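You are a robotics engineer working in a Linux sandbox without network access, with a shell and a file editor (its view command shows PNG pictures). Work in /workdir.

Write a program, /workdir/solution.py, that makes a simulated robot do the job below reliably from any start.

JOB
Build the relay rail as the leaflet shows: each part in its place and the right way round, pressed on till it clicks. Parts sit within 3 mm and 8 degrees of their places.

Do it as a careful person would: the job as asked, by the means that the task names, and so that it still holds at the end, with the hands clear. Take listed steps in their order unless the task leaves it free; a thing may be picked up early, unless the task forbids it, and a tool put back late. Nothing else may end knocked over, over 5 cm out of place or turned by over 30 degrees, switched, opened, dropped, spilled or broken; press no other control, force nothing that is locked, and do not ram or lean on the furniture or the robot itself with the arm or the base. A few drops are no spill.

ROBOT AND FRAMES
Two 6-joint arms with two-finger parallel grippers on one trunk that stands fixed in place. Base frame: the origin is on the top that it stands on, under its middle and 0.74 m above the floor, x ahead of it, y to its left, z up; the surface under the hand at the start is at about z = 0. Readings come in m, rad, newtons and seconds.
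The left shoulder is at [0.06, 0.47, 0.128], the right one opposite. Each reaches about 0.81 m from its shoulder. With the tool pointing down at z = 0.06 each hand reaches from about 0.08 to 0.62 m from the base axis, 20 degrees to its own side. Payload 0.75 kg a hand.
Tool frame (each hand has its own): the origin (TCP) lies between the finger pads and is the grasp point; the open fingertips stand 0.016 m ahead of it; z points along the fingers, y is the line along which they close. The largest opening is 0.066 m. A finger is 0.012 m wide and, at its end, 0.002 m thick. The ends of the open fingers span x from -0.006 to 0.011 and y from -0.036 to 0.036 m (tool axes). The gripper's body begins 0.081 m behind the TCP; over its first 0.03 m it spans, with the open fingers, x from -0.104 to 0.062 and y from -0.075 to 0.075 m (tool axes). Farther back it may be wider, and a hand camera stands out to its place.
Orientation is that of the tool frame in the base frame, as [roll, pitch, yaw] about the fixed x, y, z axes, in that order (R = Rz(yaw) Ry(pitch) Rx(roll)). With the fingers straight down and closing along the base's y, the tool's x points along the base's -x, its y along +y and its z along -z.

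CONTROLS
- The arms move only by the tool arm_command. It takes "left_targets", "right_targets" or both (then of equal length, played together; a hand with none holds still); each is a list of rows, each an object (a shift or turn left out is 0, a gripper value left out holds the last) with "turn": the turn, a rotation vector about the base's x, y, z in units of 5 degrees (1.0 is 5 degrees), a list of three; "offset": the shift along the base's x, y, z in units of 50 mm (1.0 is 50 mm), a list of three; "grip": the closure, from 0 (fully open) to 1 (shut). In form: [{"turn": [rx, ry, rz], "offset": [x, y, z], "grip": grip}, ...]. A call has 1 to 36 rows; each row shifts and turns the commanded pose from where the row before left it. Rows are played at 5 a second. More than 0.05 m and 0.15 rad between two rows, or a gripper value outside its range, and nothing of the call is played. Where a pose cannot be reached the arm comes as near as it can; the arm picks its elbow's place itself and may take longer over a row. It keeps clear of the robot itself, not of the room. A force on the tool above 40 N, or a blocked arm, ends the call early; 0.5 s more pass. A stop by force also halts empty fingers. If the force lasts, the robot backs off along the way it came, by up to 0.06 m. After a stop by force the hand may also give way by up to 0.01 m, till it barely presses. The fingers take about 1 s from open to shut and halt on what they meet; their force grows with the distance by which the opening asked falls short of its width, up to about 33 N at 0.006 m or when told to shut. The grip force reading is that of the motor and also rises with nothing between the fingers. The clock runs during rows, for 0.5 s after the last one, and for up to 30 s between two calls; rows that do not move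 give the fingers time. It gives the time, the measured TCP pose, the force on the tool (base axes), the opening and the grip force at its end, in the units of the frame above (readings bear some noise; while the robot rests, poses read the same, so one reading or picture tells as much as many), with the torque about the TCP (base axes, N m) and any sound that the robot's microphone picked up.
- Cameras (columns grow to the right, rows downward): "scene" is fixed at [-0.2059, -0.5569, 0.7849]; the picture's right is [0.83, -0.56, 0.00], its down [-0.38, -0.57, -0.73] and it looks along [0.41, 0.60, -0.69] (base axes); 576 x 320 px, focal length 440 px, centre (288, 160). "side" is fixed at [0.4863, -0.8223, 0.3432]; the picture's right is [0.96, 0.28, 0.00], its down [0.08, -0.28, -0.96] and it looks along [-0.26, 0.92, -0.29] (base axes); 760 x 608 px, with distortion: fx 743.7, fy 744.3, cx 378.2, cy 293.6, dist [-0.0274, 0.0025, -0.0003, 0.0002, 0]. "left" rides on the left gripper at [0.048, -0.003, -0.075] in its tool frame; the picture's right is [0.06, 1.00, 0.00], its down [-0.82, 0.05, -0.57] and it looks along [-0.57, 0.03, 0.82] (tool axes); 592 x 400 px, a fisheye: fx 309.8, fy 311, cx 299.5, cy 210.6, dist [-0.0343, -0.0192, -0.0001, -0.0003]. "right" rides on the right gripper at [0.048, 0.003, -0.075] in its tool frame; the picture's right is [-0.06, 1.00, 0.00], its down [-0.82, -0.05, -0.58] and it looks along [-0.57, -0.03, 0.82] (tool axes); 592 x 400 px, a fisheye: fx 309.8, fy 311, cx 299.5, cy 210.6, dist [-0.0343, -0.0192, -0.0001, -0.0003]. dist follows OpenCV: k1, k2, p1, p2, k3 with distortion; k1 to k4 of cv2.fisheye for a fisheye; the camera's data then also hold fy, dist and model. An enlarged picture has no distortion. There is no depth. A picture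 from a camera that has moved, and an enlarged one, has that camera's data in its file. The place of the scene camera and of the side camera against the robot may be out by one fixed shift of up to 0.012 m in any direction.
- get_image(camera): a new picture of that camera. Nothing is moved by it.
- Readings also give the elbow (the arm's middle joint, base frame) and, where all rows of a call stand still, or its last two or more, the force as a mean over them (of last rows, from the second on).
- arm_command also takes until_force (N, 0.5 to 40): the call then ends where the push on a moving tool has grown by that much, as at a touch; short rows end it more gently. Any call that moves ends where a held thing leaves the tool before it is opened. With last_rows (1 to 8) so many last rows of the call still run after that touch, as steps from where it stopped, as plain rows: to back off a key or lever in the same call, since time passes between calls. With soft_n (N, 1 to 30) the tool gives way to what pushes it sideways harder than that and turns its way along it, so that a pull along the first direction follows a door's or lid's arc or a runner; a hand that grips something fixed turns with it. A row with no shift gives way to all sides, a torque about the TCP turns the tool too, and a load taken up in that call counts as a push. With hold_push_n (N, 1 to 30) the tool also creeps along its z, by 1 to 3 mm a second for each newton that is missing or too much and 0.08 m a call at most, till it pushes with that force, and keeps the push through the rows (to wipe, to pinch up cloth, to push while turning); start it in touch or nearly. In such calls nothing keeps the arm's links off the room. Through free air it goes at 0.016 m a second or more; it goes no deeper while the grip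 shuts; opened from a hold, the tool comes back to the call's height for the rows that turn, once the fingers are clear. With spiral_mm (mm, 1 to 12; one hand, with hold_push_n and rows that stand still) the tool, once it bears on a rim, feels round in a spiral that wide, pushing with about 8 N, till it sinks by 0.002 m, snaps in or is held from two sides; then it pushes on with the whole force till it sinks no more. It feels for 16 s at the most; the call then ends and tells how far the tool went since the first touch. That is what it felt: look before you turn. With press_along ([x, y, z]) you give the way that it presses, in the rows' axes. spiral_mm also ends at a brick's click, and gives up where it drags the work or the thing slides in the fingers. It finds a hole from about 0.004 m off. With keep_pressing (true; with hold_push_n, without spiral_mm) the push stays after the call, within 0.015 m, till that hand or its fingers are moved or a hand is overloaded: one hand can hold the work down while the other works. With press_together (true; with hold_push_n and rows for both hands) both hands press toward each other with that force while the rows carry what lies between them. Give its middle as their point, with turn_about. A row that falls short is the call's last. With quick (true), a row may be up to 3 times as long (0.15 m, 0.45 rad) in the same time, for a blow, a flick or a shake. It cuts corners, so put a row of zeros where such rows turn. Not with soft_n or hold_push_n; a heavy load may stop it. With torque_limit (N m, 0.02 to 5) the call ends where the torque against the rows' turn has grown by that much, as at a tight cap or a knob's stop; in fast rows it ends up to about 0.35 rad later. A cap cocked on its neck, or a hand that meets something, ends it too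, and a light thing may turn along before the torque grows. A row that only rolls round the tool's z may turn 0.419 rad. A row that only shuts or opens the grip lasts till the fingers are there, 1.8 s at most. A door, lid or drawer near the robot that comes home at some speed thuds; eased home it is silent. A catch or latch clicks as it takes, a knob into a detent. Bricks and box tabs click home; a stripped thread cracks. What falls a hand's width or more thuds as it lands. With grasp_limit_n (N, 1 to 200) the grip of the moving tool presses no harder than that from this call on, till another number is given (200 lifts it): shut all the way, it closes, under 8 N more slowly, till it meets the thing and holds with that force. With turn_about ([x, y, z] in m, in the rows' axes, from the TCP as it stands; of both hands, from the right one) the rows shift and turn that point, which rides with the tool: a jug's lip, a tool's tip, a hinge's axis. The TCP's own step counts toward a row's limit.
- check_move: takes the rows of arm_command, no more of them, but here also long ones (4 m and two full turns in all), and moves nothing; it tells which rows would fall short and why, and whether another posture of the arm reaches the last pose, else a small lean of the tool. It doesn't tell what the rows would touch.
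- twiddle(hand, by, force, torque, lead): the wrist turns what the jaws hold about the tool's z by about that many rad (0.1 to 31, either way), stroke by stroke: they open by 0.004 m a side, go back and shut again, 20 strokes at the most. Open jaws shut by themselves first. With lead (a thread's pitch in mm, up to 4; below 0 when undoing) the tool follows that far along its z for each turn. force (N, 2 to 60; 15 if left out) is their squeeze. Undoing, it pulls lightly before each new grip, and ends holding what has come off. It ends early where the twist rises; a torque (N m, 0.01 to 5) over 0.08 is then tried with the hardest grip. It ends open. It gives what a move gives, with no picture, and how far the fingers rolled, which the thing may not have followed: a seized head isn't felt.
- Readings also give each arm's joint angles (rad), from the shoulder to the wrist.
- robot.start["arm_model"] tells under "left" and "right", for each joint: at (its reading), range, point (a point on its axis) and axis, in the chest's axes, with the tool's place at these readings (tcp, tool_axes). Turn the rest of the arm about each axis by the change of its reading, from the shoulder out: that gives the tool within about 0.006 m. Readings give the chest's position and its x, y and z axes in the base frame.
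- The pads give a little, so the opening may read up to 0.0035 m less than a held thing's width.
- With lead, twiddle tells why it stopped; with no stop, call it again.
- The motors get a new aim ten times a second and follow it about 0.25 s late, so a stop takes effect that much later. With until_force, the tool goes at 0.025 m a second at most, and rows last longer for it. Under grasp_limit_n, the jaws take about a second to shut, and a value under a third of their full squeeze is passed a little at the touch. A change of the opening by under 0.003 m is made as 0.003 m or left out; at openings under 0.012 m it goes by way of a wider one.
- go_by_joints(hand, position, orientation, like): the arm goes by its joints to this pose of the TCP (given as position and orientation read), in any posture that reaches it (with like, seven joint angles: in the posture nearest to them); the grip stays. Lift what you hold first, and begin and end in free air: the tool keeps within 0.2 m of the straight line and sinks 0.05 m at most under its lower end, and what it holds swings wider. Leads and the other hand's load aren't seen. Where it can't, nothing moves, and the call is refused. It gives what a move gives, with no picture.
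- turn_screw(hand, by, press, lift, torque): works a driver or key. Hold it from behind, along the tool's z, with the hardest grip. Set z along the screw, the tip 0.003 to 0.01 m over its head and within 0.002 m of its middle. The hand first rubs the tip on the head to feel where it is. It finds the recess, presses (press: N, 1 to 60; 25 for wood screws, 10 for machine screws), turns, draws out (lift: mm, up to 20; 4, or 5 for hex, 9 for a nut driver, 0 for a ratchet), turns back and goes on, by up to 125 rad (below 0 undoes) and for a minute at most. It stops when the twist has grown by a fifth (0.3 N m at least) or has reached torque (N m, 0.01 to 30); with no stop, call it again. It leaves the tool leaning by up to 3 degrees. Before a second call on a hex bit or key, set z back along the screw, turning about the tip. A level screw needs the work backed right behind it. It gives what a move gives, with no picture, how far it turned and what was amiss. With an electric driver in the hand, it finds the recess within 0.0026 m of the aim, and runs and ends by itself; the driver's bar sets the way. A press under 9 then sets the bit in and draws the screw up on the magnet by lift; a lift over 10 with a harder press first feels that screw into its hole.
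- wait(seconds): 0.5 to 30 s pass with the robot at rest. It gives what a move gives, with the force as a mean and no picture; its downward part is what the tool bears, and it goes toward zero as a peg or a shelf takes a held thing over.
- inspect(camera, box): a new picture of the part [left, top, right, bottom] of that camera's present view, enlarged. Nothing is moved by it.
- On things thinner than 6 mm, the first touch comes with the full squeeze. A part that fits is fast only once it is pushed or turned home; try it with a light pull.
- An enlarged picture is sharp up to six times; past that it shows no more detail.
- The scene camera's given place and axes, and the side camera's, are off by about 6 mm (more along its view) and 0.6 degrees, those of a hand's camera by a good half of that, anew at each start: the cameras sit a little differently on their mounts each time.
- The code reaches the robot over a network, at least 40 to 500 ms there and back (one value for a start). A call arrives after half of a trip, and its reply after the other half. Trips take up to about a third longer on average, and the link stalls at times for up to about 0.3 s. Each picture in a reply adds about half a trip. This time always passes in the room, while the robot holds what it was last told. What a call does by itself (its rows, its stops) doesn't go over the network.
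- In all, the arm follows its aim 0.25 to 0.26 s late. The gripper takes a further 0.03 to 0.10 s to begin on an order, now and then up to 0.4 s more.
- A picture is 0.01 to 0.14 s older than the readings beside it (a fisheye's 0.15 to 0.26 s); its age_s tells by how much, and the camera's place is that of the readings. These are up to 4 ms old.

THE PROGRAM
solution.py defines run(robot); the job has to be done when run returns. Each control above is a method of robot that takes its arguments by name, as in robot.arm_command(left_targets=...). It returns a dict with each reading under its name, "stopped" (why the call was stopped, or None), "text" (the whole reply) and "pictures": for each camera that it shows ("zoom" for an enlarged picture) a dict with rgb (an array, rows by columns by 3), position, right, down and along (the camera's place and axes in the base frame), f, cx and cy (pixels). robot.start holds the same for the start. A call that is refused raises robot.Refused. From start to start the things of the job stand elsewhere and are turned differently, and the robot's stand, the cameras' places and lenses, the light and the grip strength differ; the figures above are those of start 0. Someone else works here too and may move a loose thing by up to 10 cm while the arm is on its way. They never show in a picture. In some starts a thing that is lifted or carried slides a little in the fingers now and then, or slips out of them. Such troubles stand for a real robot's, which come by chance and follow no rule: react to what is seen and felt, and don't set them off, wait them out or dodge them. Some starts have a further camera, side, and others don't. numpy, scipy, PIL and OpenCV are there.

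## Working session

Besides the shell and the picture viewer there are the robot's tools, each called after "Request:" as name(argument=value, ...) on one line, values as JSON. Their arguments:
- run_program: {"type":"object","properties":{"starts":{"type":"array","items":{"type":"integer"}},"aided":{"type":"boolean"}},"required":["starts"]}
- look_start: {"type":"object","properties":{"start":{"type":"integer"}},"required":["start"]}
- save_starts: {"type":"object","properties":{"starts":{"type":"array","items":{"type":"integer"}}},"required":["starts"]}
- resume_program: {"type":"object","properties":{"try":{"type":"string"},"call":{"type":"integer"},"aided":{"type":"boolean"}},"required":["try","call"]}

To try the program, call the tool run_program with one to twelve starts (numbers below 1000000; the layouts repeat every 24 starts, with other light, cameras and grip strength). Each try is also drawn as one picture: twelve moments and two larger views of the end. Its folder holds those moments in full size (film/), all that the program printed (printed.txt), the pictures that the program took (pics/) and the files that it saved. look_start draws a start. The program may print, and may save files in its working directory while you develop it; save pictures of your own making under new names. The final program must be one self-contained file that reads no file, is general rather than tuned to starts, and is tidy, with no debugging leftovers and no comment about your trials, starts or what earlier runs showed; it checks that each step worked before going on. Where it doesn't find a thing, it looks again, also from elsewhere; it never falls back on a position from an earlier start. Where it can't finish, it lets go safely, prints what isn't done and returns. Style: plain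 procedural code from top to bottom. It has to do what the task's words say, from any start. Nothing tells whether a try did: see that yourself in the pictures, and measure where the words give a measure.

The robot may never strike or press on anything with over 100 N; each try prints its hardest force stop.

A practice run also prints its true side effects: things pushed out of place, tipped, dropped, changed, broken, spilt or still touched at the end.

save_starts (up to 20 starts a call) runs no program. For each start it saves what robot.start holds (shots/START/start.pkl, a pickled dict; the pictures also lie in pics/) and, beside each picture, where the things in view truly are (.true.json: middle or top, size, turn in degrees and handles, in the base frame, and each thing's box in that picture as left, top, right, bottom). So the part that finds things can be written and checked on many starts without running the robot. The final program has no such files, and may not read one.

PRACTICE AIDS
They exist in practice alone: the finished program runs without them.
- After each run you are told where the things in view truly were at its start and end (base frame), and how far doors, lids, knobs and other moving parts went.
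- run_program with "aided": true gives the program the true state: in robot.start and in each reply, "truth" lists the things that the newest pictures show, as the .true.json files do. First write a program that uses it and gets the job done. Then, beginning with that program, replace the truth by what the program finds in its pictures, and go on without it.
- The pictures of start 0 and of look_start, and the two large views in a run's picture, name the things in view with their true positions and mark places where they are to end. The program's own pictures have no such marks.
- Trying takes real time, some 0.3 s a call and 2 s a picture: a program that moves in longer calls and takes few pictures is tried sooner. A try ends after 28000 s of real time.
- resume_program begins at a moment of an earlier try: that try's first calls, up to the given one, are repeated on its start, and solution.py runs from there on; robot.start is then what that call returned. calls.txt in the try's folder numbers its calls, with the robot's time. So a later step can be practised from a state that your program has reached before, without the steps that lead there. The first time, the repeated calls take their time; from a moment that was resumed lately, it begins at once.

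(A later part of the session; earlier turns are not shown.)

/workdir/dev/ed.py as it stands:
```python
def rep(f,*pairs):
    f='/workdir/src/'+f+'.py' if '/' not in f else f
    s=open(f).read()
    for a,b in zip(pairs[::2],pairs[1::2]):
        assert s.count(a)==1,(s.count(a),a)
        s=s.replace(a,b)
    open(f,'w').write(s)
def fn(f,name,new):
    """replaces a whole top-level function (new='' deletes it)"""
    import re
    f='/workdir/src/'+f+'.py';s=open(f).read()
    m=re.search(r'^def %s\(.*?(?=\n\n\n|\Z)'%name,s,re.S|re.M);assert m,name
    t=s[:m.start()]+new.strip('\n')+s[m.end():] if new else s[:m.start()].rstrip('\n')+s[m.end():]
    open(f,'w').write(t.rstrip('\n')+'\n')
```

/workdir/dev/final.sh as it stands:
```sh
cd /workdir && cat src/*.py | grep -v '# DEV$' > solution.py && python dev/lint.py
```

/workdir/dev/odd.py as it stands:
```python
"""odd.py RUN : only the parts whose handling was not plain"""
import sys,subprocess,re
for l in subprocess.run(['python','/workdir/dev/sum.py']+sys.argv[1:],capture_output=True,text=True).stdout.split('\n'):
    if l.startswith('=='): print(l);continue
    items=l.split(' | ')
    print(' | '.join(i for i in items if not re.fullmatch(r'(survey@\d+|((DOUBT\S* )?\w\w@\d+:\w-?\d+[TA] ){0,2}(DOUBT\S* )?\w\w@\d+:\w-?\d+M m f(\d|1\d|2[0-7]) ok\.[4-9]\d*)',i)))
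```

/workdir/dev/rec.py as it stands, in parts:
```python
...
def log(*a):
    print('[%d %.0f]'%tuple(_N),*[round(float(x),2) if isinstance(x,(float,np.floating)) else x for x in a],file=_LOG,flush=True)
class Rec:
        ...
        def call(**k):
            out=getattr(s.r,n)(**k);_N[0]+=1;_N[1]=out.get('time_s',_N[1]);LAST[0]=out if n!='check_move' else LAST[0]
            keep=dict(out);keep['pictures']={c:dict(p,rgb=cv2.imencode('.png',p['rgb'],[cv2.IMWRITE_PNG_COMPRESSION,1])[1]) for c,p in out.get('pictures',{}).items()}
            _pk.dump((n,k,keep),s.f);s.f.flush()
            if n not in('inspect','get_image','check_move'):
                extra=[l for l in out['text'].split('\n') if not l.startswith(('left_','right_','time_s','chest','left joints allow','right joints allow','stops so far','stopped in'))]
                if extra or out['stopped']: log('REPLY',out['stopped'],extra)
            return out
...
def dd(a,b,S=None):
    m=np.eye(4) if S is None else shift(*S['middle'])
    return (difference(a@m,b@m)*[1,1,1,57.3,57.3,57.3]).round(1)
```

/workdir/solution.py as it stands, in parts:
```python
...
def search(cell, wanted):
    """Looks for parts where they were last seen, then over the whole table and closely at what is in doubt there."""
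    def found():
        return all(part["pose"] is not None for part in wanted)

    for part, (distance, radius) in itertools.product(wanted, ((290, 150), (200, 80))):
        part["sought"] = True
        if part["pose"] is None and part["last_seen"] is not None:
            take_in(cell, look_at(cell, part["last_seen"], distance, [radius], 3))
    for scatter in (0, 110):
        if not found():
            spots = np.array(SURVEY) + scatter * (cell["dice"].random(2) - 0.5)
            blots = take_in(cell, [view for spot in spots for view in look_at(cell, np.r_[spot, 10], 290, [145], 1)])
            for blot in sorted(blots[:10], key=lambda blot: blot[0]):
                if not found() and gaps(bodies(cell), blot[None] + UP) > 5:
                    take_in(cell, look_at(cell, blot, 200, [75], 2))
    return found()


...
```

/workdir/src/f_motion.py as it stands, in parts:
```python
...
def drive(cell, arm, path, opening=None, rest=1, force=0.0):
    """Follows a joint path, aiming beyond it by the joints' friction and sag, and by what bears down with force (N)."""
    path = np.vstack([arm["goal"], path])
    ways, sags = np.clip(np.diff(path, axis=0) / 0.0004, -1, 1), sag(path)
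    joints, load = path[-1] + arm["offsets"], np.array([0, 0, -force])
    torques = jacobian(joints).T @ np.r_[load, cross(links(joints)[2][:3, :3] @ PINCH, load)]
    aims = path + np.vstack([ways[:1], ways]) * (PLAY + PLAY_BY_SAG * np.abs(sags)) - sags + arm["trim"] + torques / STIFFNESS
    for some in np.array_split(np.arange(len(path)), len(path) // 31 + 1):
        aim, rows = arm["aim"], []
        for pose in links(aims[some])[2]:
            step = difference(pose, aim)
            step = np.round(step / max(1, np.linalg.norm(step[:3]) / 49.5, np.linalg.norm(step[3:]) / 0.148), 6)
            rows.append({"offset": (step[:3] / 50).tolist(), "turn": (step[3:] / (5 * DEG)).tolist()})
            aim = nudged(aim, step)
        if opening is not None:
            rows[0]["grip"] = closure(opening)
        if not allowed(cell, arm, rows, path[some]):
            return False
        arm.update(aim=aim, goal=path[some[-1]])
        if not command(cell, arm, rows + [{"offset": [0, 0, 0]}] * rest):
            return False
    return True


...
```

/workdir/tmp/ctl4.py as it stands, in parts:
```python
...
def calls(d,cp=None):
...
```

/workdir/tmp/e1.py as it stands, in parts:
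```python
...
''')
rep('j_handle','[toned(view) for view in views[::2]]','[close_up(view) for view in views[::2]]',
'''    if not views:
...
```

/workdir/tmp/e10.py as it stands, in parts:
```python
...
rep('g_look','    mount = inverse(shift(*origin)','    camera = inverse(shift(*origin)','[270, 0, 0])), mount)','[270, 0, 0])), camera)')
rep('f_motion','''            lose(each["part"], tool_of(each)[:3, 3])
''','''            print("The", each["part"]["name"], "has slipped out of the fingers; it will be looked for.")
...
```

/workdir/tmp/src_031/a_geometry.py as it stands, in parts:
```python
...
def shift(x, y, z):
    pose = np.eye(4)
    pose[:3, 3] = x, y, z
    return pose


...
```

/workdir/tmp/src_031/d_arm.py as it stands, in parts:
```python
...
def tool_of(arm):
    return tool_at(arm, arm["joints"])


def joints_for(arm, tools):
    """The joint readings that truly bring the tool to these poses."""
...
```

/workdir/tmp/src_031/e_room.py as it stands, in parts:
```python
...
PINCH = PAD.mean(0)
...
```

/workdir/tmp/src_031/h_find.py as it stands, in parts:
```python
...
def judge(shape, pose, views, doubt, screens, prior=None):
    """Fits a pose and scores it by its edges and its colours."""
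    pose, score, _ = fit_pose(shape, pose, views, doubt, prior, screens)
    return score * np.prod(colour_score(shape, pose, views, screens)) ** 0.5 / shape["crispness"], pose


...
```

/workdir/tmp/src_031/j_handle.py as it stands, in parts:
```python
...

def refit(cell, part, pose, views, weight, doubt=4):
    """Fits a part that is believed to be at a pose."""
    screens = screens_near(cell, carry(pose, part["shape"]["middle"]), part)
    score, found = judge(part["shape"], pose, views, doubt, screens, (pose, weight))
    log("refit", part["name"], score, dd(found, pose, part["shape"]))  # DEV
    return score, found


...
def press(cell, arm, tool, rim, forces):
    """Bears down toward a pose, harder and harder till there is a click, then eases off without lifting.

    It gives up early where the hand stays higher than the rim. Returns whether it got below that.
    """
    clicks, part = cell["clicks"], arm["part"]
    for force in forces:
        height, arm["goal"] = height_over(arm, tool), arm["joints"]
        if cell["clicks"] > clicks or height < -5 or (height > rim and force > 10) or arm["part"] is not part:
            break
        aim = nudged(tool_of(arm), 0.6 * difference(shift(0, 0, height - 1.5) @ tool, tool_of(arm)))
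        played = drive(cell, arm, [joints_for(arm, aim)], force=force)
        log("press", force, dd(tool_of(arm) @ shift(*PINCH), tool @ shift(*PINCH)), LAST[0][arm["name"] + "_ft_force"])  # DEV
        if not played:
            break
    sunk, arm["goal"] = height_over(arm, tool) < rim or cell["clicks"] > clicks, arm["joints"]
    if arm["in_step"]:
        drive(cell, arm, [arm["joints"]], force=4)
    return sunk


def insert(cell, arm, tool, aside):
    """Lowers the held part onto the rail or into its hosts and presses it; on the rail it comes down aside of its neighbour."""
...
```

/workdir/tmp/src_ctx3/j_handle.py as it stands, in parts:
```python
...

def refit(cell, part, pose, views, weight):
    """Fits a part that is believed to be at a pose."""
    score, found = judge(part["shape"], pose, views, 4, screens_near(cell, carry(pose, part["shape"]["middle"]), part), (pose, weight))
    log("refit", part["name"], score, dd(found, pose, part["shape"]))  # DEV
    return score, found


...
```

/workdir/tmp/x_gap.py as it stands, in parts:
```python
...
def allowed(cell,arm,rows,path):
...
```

Request:
run_program(starts=[150,156,157,158,159,160,161], aided=false)

```text
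start 150: the program ran to its end; ended at 2579 s after 1332 calls; force stops 0; side effects: none; picture: runs/034_start150/film.png
truly, at the start (base frame, m): end stop middle [0.187, 0.224, 0.021], turned -124.0 degrees; earth terminal middle [0.32, 0.458, 0.008], turned -122.0 degrees; neutral terminal middle [0.295, 0.188, 0.008], turned -113.0 degrees; line terminal middle [0.119, -0.028, 0.008], turned 120.0 degrees; line terminal middle [0.211, 0.397, 0.008], turned 115.0 degrees; fuse terminal middle [0.466, 0.277, 0.009], turned -19.0 degrees; rail power supply middle [0.092, -0.223, 0.018], turned -177.0 degrees; rail socket middle [0.332, -0.211, 0.016], turned -98.0 degrees; rail socket middle [0.312, -0.299, 0.016], turned -162.0 degrees; rail socket middle [0.535, -0.354, 0.01], turned -62.0 degrees; end stop middle [0.386, 0.33, 0.021], turned -108.0 degrees; terminal bridge middle [0.277, 0.296, 0.005], turned -132.0 degrees; fuse carrier middle [0.336, 0.279, 0.008], turned 177.0 degrees; lamp module middle [0.221, -0.117, 0.013], turned 0.0 degrees; lamp module middle [0.234, 0.06, 0.013], turned -148.0 degrees; lamp module middle [0.102, 0.295, 0.005], turned 127.0 degrees
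truly, at the end (base frame, m): end stop middle [0.275, -0.124, 0.032], turned -90.0 degrees; earth terminal middle [0.275, 0.111, 0.039], turned 91.0 degrees; neutral terminal middle [0.275, 0.095, 0.039], turned -90.0 degrees; line terminal middle [0.275, 0.078, 0.039], turned -90.0 degrees; line terminal middle [0.275, 0.062, 0.039], turned -90.0 degrees; fuse terminal middle [0.275, 0.044, 0.034], turned -90.0 degrees; rail power supply middle [0.275, 0.009, 0.041], turned -90.0 degrees; rail socket middle [0.275, -0.036, 0.027], turned -90.0 degrees; rail socket middle [0.275, -0.077, 0.027], turned -90.0 degrees; rail socket middle [0.275, -0.109, 0.027], turned -90.0 degrees; end stop middle [0.275, 0.124, 0.032], turned -90.0 degrees; terminal bridge middle [0.275, 0.07, 0.069], turned -90.0 degrees; fuse carrier middle [0.275, 0.044, 0.064], turned 90.0 degrees; lamp module middle [0.255, -0.036, 0.05], turned 89.0 degrees; lamp module middle [0.256, -0.076, 0.049], turned 90.0 degrees; lamp module middle [0.255, -0.108, 0.049], turned 90.0 degrees
The grey socket has slipped out of the fingers; it will be looked for.
All parts are mounted.
real 1859 cpu 172 MB 446

start 156: the program ran to its end; ended at 3589 s after 2228 calls; force stops 1, the hardest at 40 N; side effects: none; picture: runs/034_start156/film.png
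truly, at the start (base frame, m): end stop middle [0.219, 0.312, 0.021], turned -74.0 degrees; earth terminal middle [0.52, 0.315, 0.008], turned 131.0 degrees; neutral terminal middle [0.141, 0.119, 0.008], turned 168.0 degrees; line terminal middle [0.336, 0.225, 0.008], turned 4.0 degrees; line terminal middle [0.338, 0.406, 0.008], turned -168.0 degrees; fuse terminal middle [0.105, 0.309, 0.009], turned -87.0 degrees; rail power supply middle [0.543, -0.321, 0.018], turned 107.0 degrees; rail socket middle [0.086, -0.267, 0.016], turned 15.0 degrees; rail socket middle [0.141, -0.066, 0.016], turned 8.0 degrees; rail socket middle [0.239, -0.308, 0.01], turned 175.0 degrees; end stop middle [0.344, 0.308, 0.021], turned -71.0 degrees; terminal bridge middle [0.245, 0.204, 0.005], turned 22.0 degrees; fuse carrier middle [0.415, 0.285, 0.008], turned -171.0 degrees; lamp module middle [0.454, -0.288, 0.005], turned -55.0 degrees; lamp module middle [0.156, 0.026, 0.005], turned 111.0 degrees; lamp module middle [0.147, 0.234, 0.005], turned 87.0 degrees
truly, at the end (base frame, m): end stop middle [0.275, -0.124, 0.032], turned 90.0 degrees; earth terminal middle [0.275, 0.111, 0.039], turned 91.0 degrees; neutral terminal middle [0.275, 0.094, 0.039], turned -90.0 degrees; line terminal middle [0.275, 0.062, 0.039], turned 90.0 degrees; line terminal middle [0.275, 0.078, 0.039], turned -90.0 degrees; fuse terminal middle [0.275, 0.044, 0.034], turned 90.0 degrees; rail power supply middle [0.275, 0.009, 0.041], turned -90.0 degrees; rail socket middle [0.275, -0.036, 0.027], turned -90.0 degrees; rail socket middle [0.275, -0.077, 0.027], turned -90.0 degrees; rail socket middle [0.275, -0.109, 0.027], turned -91.0 degrees; end stop middle [0.275, 0.124, 0.032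], turned -90.0 degrees; terminal bridge middle [0.275, 0.07, 0.069], turned 90.0 degrees; fuse carrier middle [0.275, 0.044, 0.064], turned 89.0 degrees; lamp module middle [0.256, -0.036, 0.049], turned 90.0 degrees; lamp module middle [0.255, -0.077, 0.049], turned 90.0 degrees; lamp module middle [0.255, -0.109, 0.05], turned 89.0 degrees
A click is missing at or near the earth terminal.
A click is missing at or near the grey socket.
A click is missing at or near the fuse carrier.
A click is missing at or near the red lamp.
A click is missing at or near the green lamp.
All parts are mounted.
real 3245 cpu 171 MB 436

start 157: the program ran to its end; ended at 4451 s after 2660 calls; force stops 5, the hardest at 42 N; side effects: none; picture: runs/034_start157/film.png
truly, at the start (base frame, m): end stop middle [0.252, 0.345, 0.021], turned -65.0 degrees; earth terminal middle [0.434, 0.364, 0.008], turned -106.0 degrees; neutral terminal middle [0.54, 0.278, 0.008], turned 85.0 degrees; line terminal middle [0.254, 0.432, 0.008], turned -36.0 degrees; line terminal middle [0.425, 0.279, 0.008], turned 4.0 degrees; fuse terminal middle [0.118, 0.212, 0.009], turned -147.0 degrees; rail power supply middle [0.06, -0.129, 0.018], turned -95.0 degrees; rail socket middle [0.387, -0.298, 0.016], turned 143.0 degrees; rail socket middle [0.197, -0.308, 0.016], turned -52.0 degrees; rail socket middle [0.186, -0.197, 0.01], turned -80.0 degrees; end stop middle [0.271, 0.241, 0.021], turned -55.0 degrees; terminal bridge middle [0.243, 0.177, 0.005], turned 13.0 degrees; fuse carrier middle [0.347, -0.005, 0.013], turned 0.0 degrees; lamp module middle [0.277, -0.109, 0.014], turned -20.0 degrees; lamp module middle [0.214, -0.076, 0.013], turned -94.0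 degrees; lamp module middle [0.36, 0.184, 0.005], turned 110.0 degrees
truly, at the end (base frame, m): end stop middle [0.275, -0.124, 0.032], turned 90.0 degrees; earth terminal middle [0.275, 0.111, 0.039], turned 90.0 degrees; neutral terminal middle [0.275, 0.095, 0.039], turned -90.0 degrees; line terminal middle [0.275, 0.062, 0.039], turned -90.0 degrees; line terminal middle [0.275, 0.078, 0.039], turned -90.0 degrees; fuse terminal middle [0.275, 0.044, 0.034], turned -90.0 degrees; rail power supply middle [0.275, 0.009, 0.041], turned -90.0 degrees; rail socket middle [0.275, -0.036, 0.027], turned -90.0 degrees; rail socket middle [0.275, -0.077, 0.027], turned -90.0 degrees; rail socket middle [0.275, -0.109, 0.027], turned -90.0 degrees; end stop middle [0.275, 0.124, 0.032], turned -90.0 degrees; terminal bridge middle [0.275, 0.07, 0.069], turned 90.0 degrees; fuse carrier middle [0.275, 0.044, 0.064], turned -90.0 degrees; lamp module middle [0.256, -0.036, 0.049], turned 90.0 degrees; lamp module middle [0.256, -0.076, 0.049], turned 91.0 degrees; lamp module middle [0.256, -0.109, 0.049], turned 91.0 degrees
A click is missing at or near the earth terminal.
A click is missing at or near the fuse carrier.
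A click is missing at or near the red lamp.
A click is missing at or near the green lamp.
A click is missing at or near the orange relay.
All parts are mounted.
real 3861 cpu 169 MB 439

start 158: the program ran to its end; ended at 3528 s after 2097 calls; force stops 1, the hardest at 41 N; side effects: none; picture: runs/034_start158/film.png
truly, at the start (base frame, m): end stop middle [0.25, 0.324, 0.021], turned -83.0 degrees; earth terminal middle [0.45, 0.229, 0.008], turned 33.0 degrees; neutral terminal middle [0.395, 0.422, 0.008], turned 140.0 degrees; line terminal middle [0.097, 0.323, 0.008], turned -42.0 degrees; line terminal middle [0.124, 0.131, 0.008], turned 4.0 degrees; fuse terminal middle [0.142, 0.015, 0.009], turned 36.0 degrees; rail power supply middle [0.049, -0.261, 0.018], turned -73.0 degrees; rail socket middle [0.305, -0.305, 0.016], turned -49.0 degrees; rail socket middle [0.475, -0.309, 0.016], turned -101.0 degrees; rail socket middle [0.177, -0.243, 0.01], turned 65.0 degrees; end stop middle [0.256, 0.406, 0.021], turned -69.0 degrees; terminal bridge middle [0.332, 0.233, 0.005], turned -76.0 degrees; fuse carrier middle [0.438, 0.3, 0.008], turned -56.0 degrees; lamp module middle [0.186, 0.185, 0.005], turned 141.0 degrees; lamp module middle [0.31, 0.349, 0.005], turned -78.0 degrees; lamp module middle [0.309, 0.148, 0.013], turned -60.0 degrees
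truly, at the end (base frame, m): end stop middle [0.275, 0.124, 0.032], turned -91.0 degrees; earth terminal middle [0.275, 0.111, 0.039], turned 90.0 degrees; neutral terminal middle [0.275, 0.095, 0.039], turned -90.0 degrees; line terminal middle [0.275, 0.062, 0.039], turned -90.0 degrees; line terminal middle [0.275, 0.078, 0.039], turned -90.0 degrees; fuse terminal middle [0.275, 0.044, 0.034], turned -90.0 degrees; rail power supply middle [0.275, 0.009, 0.041], turned -90.0 degrees; rail socket middle [0.275, -0.036, 0.027], turned -90.0 degrees; rail socket middle [0.275, -0.077, 0.027], turned -90.0 degrees; rail socket middle [0.275, -0.109, 0.027], turned -90.0 degrees; end stop middle [0.275, -0.124, 0.032], turned 90.0 degrees; terminal bridge middle [0.275, 0.07, 0.069], turned 90.0 degrees; fuse carrier middle [0.275, 0.044, 0.064], turned 88.0 degrees; lamp module middle [0.256, -0.036, 0.049], turned 90.0 degrees; lamp module middle [0.256, -0.077, 0.049], turned 89.0 degrees; lamp module middle [0.255, -0.108, 0.05], turned 90.0 degrees
A click is missing at or near the fuse carrier.
A click is missing at or near the red lamp.
A click is missing at or near the clear relay.
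All parts are mounted.
real 3004 cpu 135 MB 434

start 159: the program ran to its end; ended at 3811 s after 2169 calls; force stops 5, the hardest at 41 N; side effects: none; picture: runs/034_start159/film.png
truly, at the start (base frame, m): end stop middle [0.237, 0.235, 0.021], turned -93.0 degrees; earth terminal middle [0.356, -0.014, 0.028], turned 156.0 degrees; neutral terminal middle [0.479, 0.315, 0.008], turned 6.0 degrees; line terminal middle [0.35, 0.287, 0.008], turned -157.0 degrees; line terminal middle [0.132, 0.234, 0.008], turned -137.0 degrees; fuse terminal middle [0.292, 0.43, 0.009], turned 83.0 degrees; rail power supply middle [0.527, -0.32, 0.018], turned -111.0 degrees; rail socket middle [0.199, -0.281, 0.016], turned 103.0 degrees; rail socket middle [0.041, -0.113, 0.016], turned 101.0 degrees; rail socket middle [0.159, -0.066, 0.01], turned 62.0 degrees; end stop middle [0.321, 0.372, 0.021], turned -66.0 degrees; terminal bridge middle [0.346, 0.11, 0.008], turned 122.0 degrees; fuse carrier middle [0.348, 0.184, 0.008], turned 139.0 degrees; lamp module middle [0.45, -0.173, 0.005], turned -88.0 degrees; lamp module middle [0.273, 0.018, 0.014], turned 27.0 degrees; lamp module middle [0.366, -0.114, 0.005], turned 5.0 degrees
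truly, at the end (base frame, m): end stop middle [0.275, -0.124, 0.032], turned 90.0 degrees; earth terminal middle [0.275, 0.111, 0.039], turned 90.0 degrees; neutral terminal middle [0.275, 0.095, 0.039], turned -90.0 degrees; line terminal middle [0.275, 0.062, 0.039], turned -90.0 degrees; line terminal middle [0.275, 0.078, 0.039], turned -90.0 degrees; fuse terminal middle [0.275, 0.044, 0.034], turned -90.0 degrees; rail power supply middle [0.275, 0.009, 0.041], turned -90.0 degrees; rail socket middle [0.275, -0.036, 0.027], turned -90.0 degrees; rail socket middle [0.275, -0.077, 0.027], turned -90.0 degrees; rail socket middle [0.275, -0.109, 0.027], turned -90.0 degrees; end stop middle [0.275, 0.124, 0.032], turned -90.0 degrees; terminal bridge middle [0.275, 0.07, 0.069], turned 90.0 degrees; fuse carrier middle [0.275, 0.044, 0.065], turned -89.0 degrees; lamp module middle [0.256, -0.036, 0.049], turned 91.0 degrees; lamp module middle [0.256, -0.076, 0.049], turned -90.0 degrees; lamp module middle [0.256, -0.109, 0.049], turned 89.0 degrees
A click is missing at or near the green lamp.
A click is missing at or near the yellow lamp.
A click is missing at or near the orange relay.
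All parts are mounted.
real 3299 cpu 181 MB 434

start 160: the program ran to its end; ended at 3334 s after 1804 calls; force stops 1, the hardest at 40 N; side effects: none; picture: runs/034_start160/film.png
truly, at the start (base frame, m): end stop middle [0.175, 0.165, 0.021], turned -60.0 degrees; earth terminal middle [0.128, 0.077, 0.008], turned -110.0 degrees; neutral terminal middle [0.424, 0.418, 0.008], turned 74.0 degrees; line terminal middle [0.31, 0.476, 0.008], turned 68.0 degrees; line terminal middle [0.4, 0.279, 0.008], turned -2.0 degrees; fuse terminal middle [0.453, 0.002, 0.009], turned -2.0 degrees; rail power supply middle [0.134, -0.073, 0.018], turned -70.0 degrees; rail socket middle [0.097, -0.25, 0.016], turned 18.0 degrees; rail socket middle [0.52, -0.271, 0.016], turned -93.0 degrees; rail socket middle [0.25, -0.246, 0.01], turned -6.0 degrees; end stop middle [0.22, 0.281, 0.021], turned -64.0 degrees; terminal bridge middle [0.216, 0.064, 0.014], turned -116.0 degrees; fuse carrier middle [0.351, 0.187, 0.008], turned 123.0 degrees; lamp module middle [0.446, 0.161, 0.005], turned -89.0 degrees; lamp module middle [0.318, -0.201, 0.005], turned 83.0 degrees; lamp module middle [0.444, 0.094, 0.005], turned 146.0 degrees
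truly, at the end (base frame, m): end stop middle [0.275, 0.124, 0.032], turned 90.0 degrees; earth terminal middle [0.275, 0.111, 0.039], turned -90.0 degrees; neutral terminal middle [0.275, 0.095, 0.039], turned 90.0 degrees; line terminal middle [0.275, 0.078, 0.039], turned -90.0 degrees; line terminal middle [0.275, 0.062, 0.039], turned -90.0 degrees; fuse terminal middle [0.275, 0.044, 0.034], turned 90.0 degrees; rail power supply middle [0.275, 0.009, 0.041], turned -90.0 degrees; rail socket middle [0.275, -0.036, 0.027], turned -90.0 degrees; rail socket middle [0.275, -0.077, 0.027], turned -90.0 degrees; rail socket middle [0.275, -0.109, 0.027], turned -90.0 degrees; end stop middle [0.275, -0.124, 0.032], turned 90.0 degrees; terminal bridge middle [0.275, 0.07, 0.069], turned 90.0 degrees; fuse carrier middle [0.275, 0.045, 0.065], turned 90.0 degrees; lamp module middle [0.256, -0.036, 0.05], turned 90.0 degrees; lamp module middle [0.256, -0.076, 0.049], turned 90.0 degrees; lamp module middle [0.256, -0.108, 0.049], turned 90.0 degrees
A click is missing at or near the line terminal.
A click is missing at or near the yellow lamp.
All parts are mounted.
real 2745 cpu 149 MB 447

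start 161: the program ran to its end; ended at 3131 s after 1906 calls; force stops 4, the hardest at 42 N; side effects: none; picture: runs/034_start161/film.png
truly, at the start (base frame, m): end stop middle [0.285, 0.236, 0.021], turned -61.0 degrees; earth terminal middle [0.133, 0.269, 0.008], turned -2.0 degrees; neutral terminal middle [0.164, 0.071, 0.008], turned 157.0 degrees; line terminal middle [0.231, 0.443, 0.008], turned 160.0 degrees; line terminal middle [0.368, 0.268, 0.008], turned 177.0 degrees; fuse terminal middle [0.122, 0.182, 0.009], turned 16.0 degrees; rail power supply middle [0.042, -0.187, 0.018], turned 144.0 degrees; rail socket middle [0.408, -0.265, 0.016], turned 2.0 degrees; rail socket middle [0.485, -0.352, 0.016], turned -60.0 degrees; rail socket middle [0.155, -0.341, 0.01], turned 31.0 degrees; end stop middle [0.367, 0.391, 0.021], turned -119.0 degrees; terminal bridge middle [0.446, 0.077, 0.005], turned 23.0 degrees; fuse carrier middle [0.356, 0.177, 0.008], turned 23.0 degrees; lamp module middle [0.349, -0.357, 0.005], turned -56.0 degrees; lamp module middle [0.33, 0.036, 0.013], turned -64.0 degrees; lamp module middle [0.196, 0.204, 0.005], turned -68.0 degrees
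truly, at the end (base frame, m): end stop middle [0.275, 0.124, 0.032], turned 90.0 degrees; earth terminal middle [0.275, 0.111, 0.039], turned 91.0 degrees; neutral terminal middle [0.275, 0.095, 0.039], turned 90.0 degrees; line terminal middle [0.275, 0.078, 0.039], turned -90.0 degrees; line terminal middle [0.275, 0.062, 0.039], turned 90.0 degrees; fuse terminal middle [0.275, 0.044, 0.034], turned -90.0 degrees; rail power supply middle [0.275, 0.009, 0.041], turned -90.0 degrees; rail socket middle [0.275, -0.036, 0.027], turned -90.0 degrees; rail socket middle [0.275, -0.077, 0.027], turned -90.0 degrees; rail socket middle [0.275, -0.109, 0.027], turned -90.0 degrees; end stop middle [0.275, -0.124, 0.032], turned 90.0 degrees; terminal bridge middle [0.275, 0.07, 0.069], turned -90.0 degrees; fuse carrier middle [0.275, 0.044, 0.064], turned 89.0 degrees; lamp module middle [0.256, -0.036, 0.049], turned 91.0 degrees; lamp module middle [0.256, -0.076, 0.049], turned 91.0 degrees; lamp module middle [0.256, -0.108, 0.049], turned 90.0 degrees
A click is missing at or near the fuse carrier.
A click is missing at or near the red lamp.
A click is missing at or near the yellow lamp.
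All parts are mounted.
real 2723 cpu 131 MB 439
```

```bash
cd /workdir; python - <<'EOF'
import glob,numpy as np
out=[]
for f in sorted(glob.glob('/workdir/runs/0[23]*/calls.txt')):
    r=[l.split() for l in open(f)]
    t=np.diff([float(x[1]) for x in r]);c=[d for d,x in zip(t,r[1:]) if x[3]=='check_move']
    if len(r)>900 and c: out.append((round(float(np.mean(np.sort(c)[:max(1,len(c)*2//3)])),2),f.split('/')[3]))
print(sorted(out)[::-1][:24])
EOF
grep -h -B2 -A2 "passed its limit" runs/034*/log.txt | cut -c1-170 | head -60
```

```text
[(1.37, '034_start159'), (1.35, '034_start160'), (1.31, '034_start157'), (1.2, '034_start161'), (1.2, '034_start156'), (1.18, '034_start158'), (0.48, '032_start151'), (0.48, '029_start139'), (0.47, '027_start41'), (0.43, '032_start149'), (0.42, '032_start155'), (0.42, '028_start63'), (0.42, '024_start30'), (0.4, '025_start33'), (0.39, '030_start131'), (0.37, '027_start37'), (0.33, '031_start144'), (0.33, '029_start127'), (0.31, '027_start46'), (0.29, '034_start150'), (0.29, '032_start150'), (0.29, '031_start146'), (0.29, '028_start58'), (0.26, '030_start133')]
[1308 2185] press 25 [-0.3 -0.7  0.1 -0.1  0.1 -0. ] [-1.3, 1.8, 29.5]
[1310 2187] press 28 [-0.3 -0.8  0.1 -0.1  0.  -0. ] [3.3, -8.1, 37.5]
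[1312 2190] REPLY stopped in row 3 (left hand): the force on the tool passed its limit at 40 N (the readings are from after the stop); the commanded pose is now the measu
[1312 2190] press 31 [-0.2 -1.   0.1 -0.1 -0.   0. ] [-0.2, 1.0, -0.4]
[1315 2194] register 0.47 [ 0.2  0.3 -0.8 -0.3 -0.2 -0.1]
--
[1471 2541] press 28 [ 1.3 -0.1  0.4 -0.  -0.5 -0.2] [0.4, 0.5, 29.7]
[1473 2544] press 31 [ 1.3 -0.   0.4  0.  -0.5 -0.2] [-1.7, -2.8, 32.0]
[1475 2547] REPLY stopped in row 3 (right hand): the force on the tool passed its limit at 41 N (the readings are from after the stop); the commanded pose is now the meas
[1475 2547] press 34 [ 3.9  0.2  0.2 -0.1 -0.8 -0.4] [-1.9, -3.3, 0.8]
[1478 2551] register 0.57 [-0.1 -0.2 -0.5  0.1 -0.1 -0.2]
--
[1511 2609] press 28 [-0.4 -0.8  0.2 -0.1  0.1  0. ] [2.0, -7.7, 30.7]
[1513 2612] press 31 [-0.4 -0.9  0.2 -0.   0.1 -0.1] [3.8, -13.4, 37.4]
[1515 2615] REPLY stopped in row 2 (left hand): the force on the tool passed its limit at 40 N (the readings are from after the stop); the commanded pose is now the measu
[1515 2615] press 34 [-0.4 -0.8  0.4  0.  -0.  -0.1] [-1.2, 2.0, 0.5]
[1518 2619] register 0.56 [-0.1 -0.  -0.6 -0.  -0.1 -0. ]
--
[1712 2923] press 28 [-0.4 -0.7  0.5 -0.   0.1 -0.2] [-0.8, 2.2, 30.7]
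[1714 2926] press 31 [-0.4 -0.6  0.4 -0.   0.1 -0.1] [-1.9, 1.7, 31.8]
[1716 2929] REPLY stopped in row 3 (left hand): the force on the tool passed its limit at 40 N (the readings are from after the stop); the commanded pose is now the measu
[1716 2929] press 34 [-0.8  0.8  0.5  0.1  0.   0.1] [0.3, 1.9, -0.5]
[1719 2933] register 0.66 [ 0.2 -0.1 -0.5  0.1 -0.   0. ]
--
[2168 3637] press 28 [ 2.2 -1.2  0.4 -0.3 -0.6  0.2] [-5.8, -8.3, 27.6]
[2170 3640] press 31 [ 2.2 -1.2  0.4 -0.3 -0.6  0.2] [-4.2, -8.0, 30.4]
[2172 3643] REPLY stopped in row 3 (right hand): the force on the tool passed its limit at 40 N (the readings are from after the stop); the commanded pose is now the meas
[2172 3643] press 34 [ 1.7 -2.3  0.5 -0.3 -0.6  0.4] [-1.9, -3.3, -0.9]
[2175 3647] register 0.6 [-0.1 -0.1 -0.4 -0.1 -0.3  0.1]
--
[2573 4296] press 28 [ 4.1 -0.6 -0.5 -0.6 -0.7 -0.4] [0.8, -0.4, 35.0]
[2575 4299] press 31 [ 4.3 -0.6 -0.6 -0.7 -0.7 -0.5] [-2.2, -3.2, 37.2]
[2577 4302] REPLY stopped in row 2 (right hand): the force on the tool passed its limit at 42 N (the readings are from after the stop); the commanded pose is now the meas
[2577 4302] press 34 [ 4.2 -4.4 -0.1 -1.  -1.1 -0.3] [-4.1, -6.4, 2.0]
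[2580 4306] register 0.55 [-0.1 -0.  -0.3 -0.  -0.1 -0.1]
--
[1146 1996] press 28 [ 0.3 -0.2  0.3 -0.1 -0.   0.1] [-3.1, -6.6, 25.8]
[1148 1999] press 31 [ 0.4 -0.3  0.3 -0.1 -0.   0.1] [-0.8, -1.0, 32.7]
[1150 2002] REPLY stopped in row 3 (right hand): the force on the tool passed its limit at 41 N (the readings are from after the stop); the commanded pose is now the meas
[1150 2002] press 34 [-0.  -0.3  0.3 -0.1  0.1  0.2] [0.2, 3.3, 2.0]
[1153 2006] register 0.57 [ 0.2 -0.  -0.6 -0.1 -0.  -0. ]
--
[1217 2241] press 28 [ 0.5  0.   0.4 -0.  -0.1 -0. ] [-3.4, -7.7, 31.1]
[1219 2244] press 31 [ 0.6  0.   0.4 -0.  -0.1 -0.1] [-2.2, -6.8, 33.6]
[1221 2246] REPLY stopped in row 3 (right hand): the force on the tool passed its limit at 41 N (the readings are from after the stop); the commanded pose is now the meas
[1221 2246] press 34 [ 0.5 -0.4  0.4 -0.2 -0.1 -0.1] [-1.2, -3.8, -0.3]
[1224 2250] register 0.61 [-0.4 -0.1 -0.4 -0.1 -0.  -0. ]
--
[1412 2561] press 25 [ 0.2 -0.   0.4 -0.1  0.  -0.2] [2.1, 1.8, 30.9]
[1414 2564] press 28 [-0.1 -0.1  0.5  0.1  0.  -0.1] [2.5, 4.3, 37.0]
[1416 2567] REPLY stopped in row 3 (right hand): the force on the tool passed its limit at 40 N (the readings are from after the stop); the commanded pose is now the meas
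[1416 2567] press 31 [-0.6 -0.4  0.4  0.2  0.2  0.1] [-1.9, -2.5, -2.0]
[1419 2571] register 0.49 [-0.2 -0.2 -0.2  0.   0.1 -0. ]
--
[1582 2842] press 28 [ 1.6 -0.5  0.5 -0.  -0.2 -0.4] [-2.4, -7.0, 27.2]
[1584 2845] press 31 [ 1.5 -0.6  0.5  0.  -0.2 -0.5] [-2.8, -6.0, 29.0]
[1586 2848] REPLY stopped in row 3 (right hand): the force on the tool passed its limit at 40 N (the readings are from after the stop); the commanded pose is now the meas
[1586 2848] press 34 [ 1.5  0.3  0.5 -0.  -0.1 -0.6] [-3.0, -2.6, -1.0]
[1589 2852] register 0.6 [-0.3 -0.1  0.   0.  -0.1 -0. ]
--
```

```bash
cd /workdir && cat > tmp/e11.py <<'EOF'
import sys;sys.path.insert(0,'/workdir/dev')
from ed import *
rep('f_motion','''    """Follows a joint path, aiming beyond it by the joints' friction and sag, and by what bears down with force (N)."""
''','''    """Follows a joint path, aiming beyond it by the joints' friction and sag, and by what bears down with force (N).

    While it bears down, the controller isn't asked first, since a click would get lost in that call.
    """
''','        if not allowed(cell, arm, rows, path[some]):','        if not (force or allowed(cell, arm, rows, path[some])):')
rep('j_handle','''    score, found = judge(part["shape"], pose, views, doubt, screens, (pose, weight))
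    log("refit", part["name"], score, dd(found, pose, part["shape"]))  # DEV
    return score, found
''','''    return judge(part["shape"], pose, views, 4, screens, (pose, weight))
''','def refit(cell, part, pose, views, weight, doubt=4):','def refit(cell, part, pose, views, weight):',
'''        played = drive(cell, arm, [joints_for(arm, aim)], force=force)
        log("press", force, dd(tool_of(arm) @ shift(*PINCH), tool @ shift(*PINCH)), LAST[0][arm["name"] + "_ft_force"])  # DEV
        if not played:
            break
''','''        if not drive(cell, arm, [joints_for(arm, aim)], force=force):
            break
        log("press", force, dd(tool_of(arm) @ shift(*PINCH), tool @ shift(*PINCH)), LAST[0][arm["name"] + "_ft_force"])  # DEV
''')
EOF
python tmp/e11.py; grep -n "refit(" src/*.py | cut -c1-170; grep -n "search(" src/*.py | cut -c1-150; python dev/odd.py 034 2>&1 | cut -c1-260 | head -70
```

```text
src/j_handle.py:67:def refit(cell, part, pose, views, weight):
src/j_handle.py:91:    score, pose = refit(cell, part, part["pose"], views, belief(UP, 1, 1.5, 3, 1.5))
src/j_handle.py:154:    fits = [refit(cell, part, tool @ arm["hold"], views, belief(tool[:3, 1], 1.5, 2, 4, 1.5))]
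src/j_handle.py:242:    score, pose = highest(refit(cell, part, shift(0, 0, z) @ seat, views, belief(UP, 4, 4, 8, 8)) for z in (0, 4))
src/j_handle.py:270:                host["pose"] = refit(cell, host, host["pose"], views, belief(UP, 0.1, 0.4, 0.5, 0.1))[1]
src/f_motion.py:46:    short = re.search(r"fall short: row ([\d, ]+)", cell["robot"].check_move(**{arm["name"] + "_targets": rows})["text"])
src/h_find.py:303:def search(cell, wanted):
src/k_main.py:48:        search(cell, [part for part in cell["parts"] if part["pose"] is None and not part["sought"]])
== 034_start150
gl@282:R29A lt@312:R28T lt@346:R10M m*2 f15 ok.61 | lt@394:L36T lt@425:R13M lt@441:R19M m f12 ok.69 | LOST-ft ft@493:L51T ft@522:R10M m f21 ok.69 | ks@603:R0M m*2 f12 ok.63 | nr bs@662:R0M m f21 ok.74 | DOUBT rl@710:R27A gs@738:R14M m DROP LOST-gs nr gs@761:R1
== 034_start156
et@168:L14M m ok.7 | PUSH-et ok.7 | ok.69 | PUSH-es ok.52 | ok.49 | PUSH-et ok.68 | ok.69 | lt@468:L21T lt@493:L1M m f15 ok.27 | gs@815:R16M m ok.51 | PUSH-gs ok.52 | ok.52 | PUSH-bs ok.7 | ok.7 | PUSH-gs ok.53 | ok.53 | es@994:L8M m f37 ok.67 | fc@1097:L14M m
== 034_start157
et@165:L13M m ok.75 | PUSH-et ok.72 | ok.72 | PUSH-es ok.58 | ok.56 | PUSH-et ok.76 | ok.76 | rl@747:L89A MISS(18.5/15.0) rl@769:R92A MISS(22.1/30.0) rl@788:R94A bs@811:R0M m f15 ok.77 | fc@1006:L28T fc@1036:R9M m ok.81 | PUSH-fc ok.77 | ok.78 | PUSH-br ok.8 |
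== 034_start158
yl@123:L27A survey@143 | nt@262:L24T nr nt@285:L1M m f15 ok.66 | DOUBT ft@494:L32T LOST-ft ft@537:R20T ft@573:R-4M m f9 ok.68 | es@881:L7M m*3 f12 ok.61 | fc@977:L13M m ok.8 | PUSH-fc ok.78 | ok.77 | PUSH-br ok.69 | ok.7 | PUSH-ft nr*2 ok.44 | ok.49 | PUSH-lt 
== 034_start159
lt@288:L21T lt@310:L1M m*2 f18 ok.58 | gl@437:R86A gl@451:R96A ft@475:L27T ft@500:R10M m f12 ok.58 | ps@541:R8M m*2 f18 ok.69 | nr bs@668:R7M m f12 ok.76 | DOUBT*5 es@820:L7M m*2 ok.61 | PUSH-es ok.69 | f7 ok.69 | gl@1140:R10M m ok.51 | PUSH-gl ok.64 | FORCE o
== 034_start160
lt@273:L33T lt@298:R16M m ok.65 | PUSH-lt ok.7 | ok.71 | PUSH-nt ok.61 | ok.6 | PUSH-et ok.65 | ok.66 | PUSH-es ok.46 | ok.49 | PUSH-lt ok.71 | ok.72 | nr cr@840:R23A bs@864:R0M m f18 ok.79 | es@963:L10M m*2 f9 ok.68 | rl@1161:L26T rl@1184:L13M m*2 f18 ok.87 |
== 034_start161
LOST-et DOUBT et@173:L11M m f15 ok.79 | nr bs@661:R0M m f18 ok.79 | fc@862:L24T fc@884:L8M m ok.85 | PUSH-fc ok.74 | FORCE ok.75 | PUSH-br ok.76 | ok.67 | PUSH-ft ok.57 | ok.46 | PUSH-lt PUSH-ps ok.62 | ok.62 | PUSH-lt PUSH-fc ok.73 | ok.75 | rl@1116:R26T rl@1
```

```bash
cd /workdir && python - <<'EOF'
import sys;sys.path.insert(0,'/workdir/dev')
from ed import *
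rep('h_find','''[75], 2))
    return found()
''','''[75], 2))
''')
EOF
bash dev/final.sh | cut -c1-120 && rm -rf tmp/src_035 && cp -r src tmp/src_035 && cp solution.py tmp/final_035.py; rm -f runs/034_start*/rec.pkl; diff tmp/final_031.py solution.py
```

```text
unused top ['run']
keys once ['zoom', 'arm_model', 'turn', 'down', 'along']
2098 lines; longest 132 ['# ---------------------------------------------------------------- geometry', '# -------------
836c836,839
<     """Follows a joint path, aiming beyond it by the joints' friction and sag, and by what bears down with force (N)."""
---
>     """Follows a joint path, aiming beyond it by the joints' friction and sag, and by what bears down with force (N).
> 
>     While it bears down, the controller isn't asked first, since a click would get lost in that call.
>     """
851c854
<         if not allowed(cell, arm, rows, path[some]):
---
>         if not (force or allowed(cell, arm, rows, path[some])):
1503d1505
<     return found()
1751c1753
< def refit(cell, part, pose, views, weight, doubt=4):
---
> def refit(cell, part, pose, views, weight):
1754,1755c1756
<     score, found = judge(part["shape"], pose, views, doubt, screens, (pose, weight))
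<     return score, found
---
>     return judge(part["shape"], pose, views, 4, screens, (pose, weight))
1893,1894c1894
<         played = drive(cell, arm, [joints_for(arm, aim)], force=force)
<         if not played:
---
>         if not drive(cell, arm, [joints_for(arm, aim)], force=force):
```

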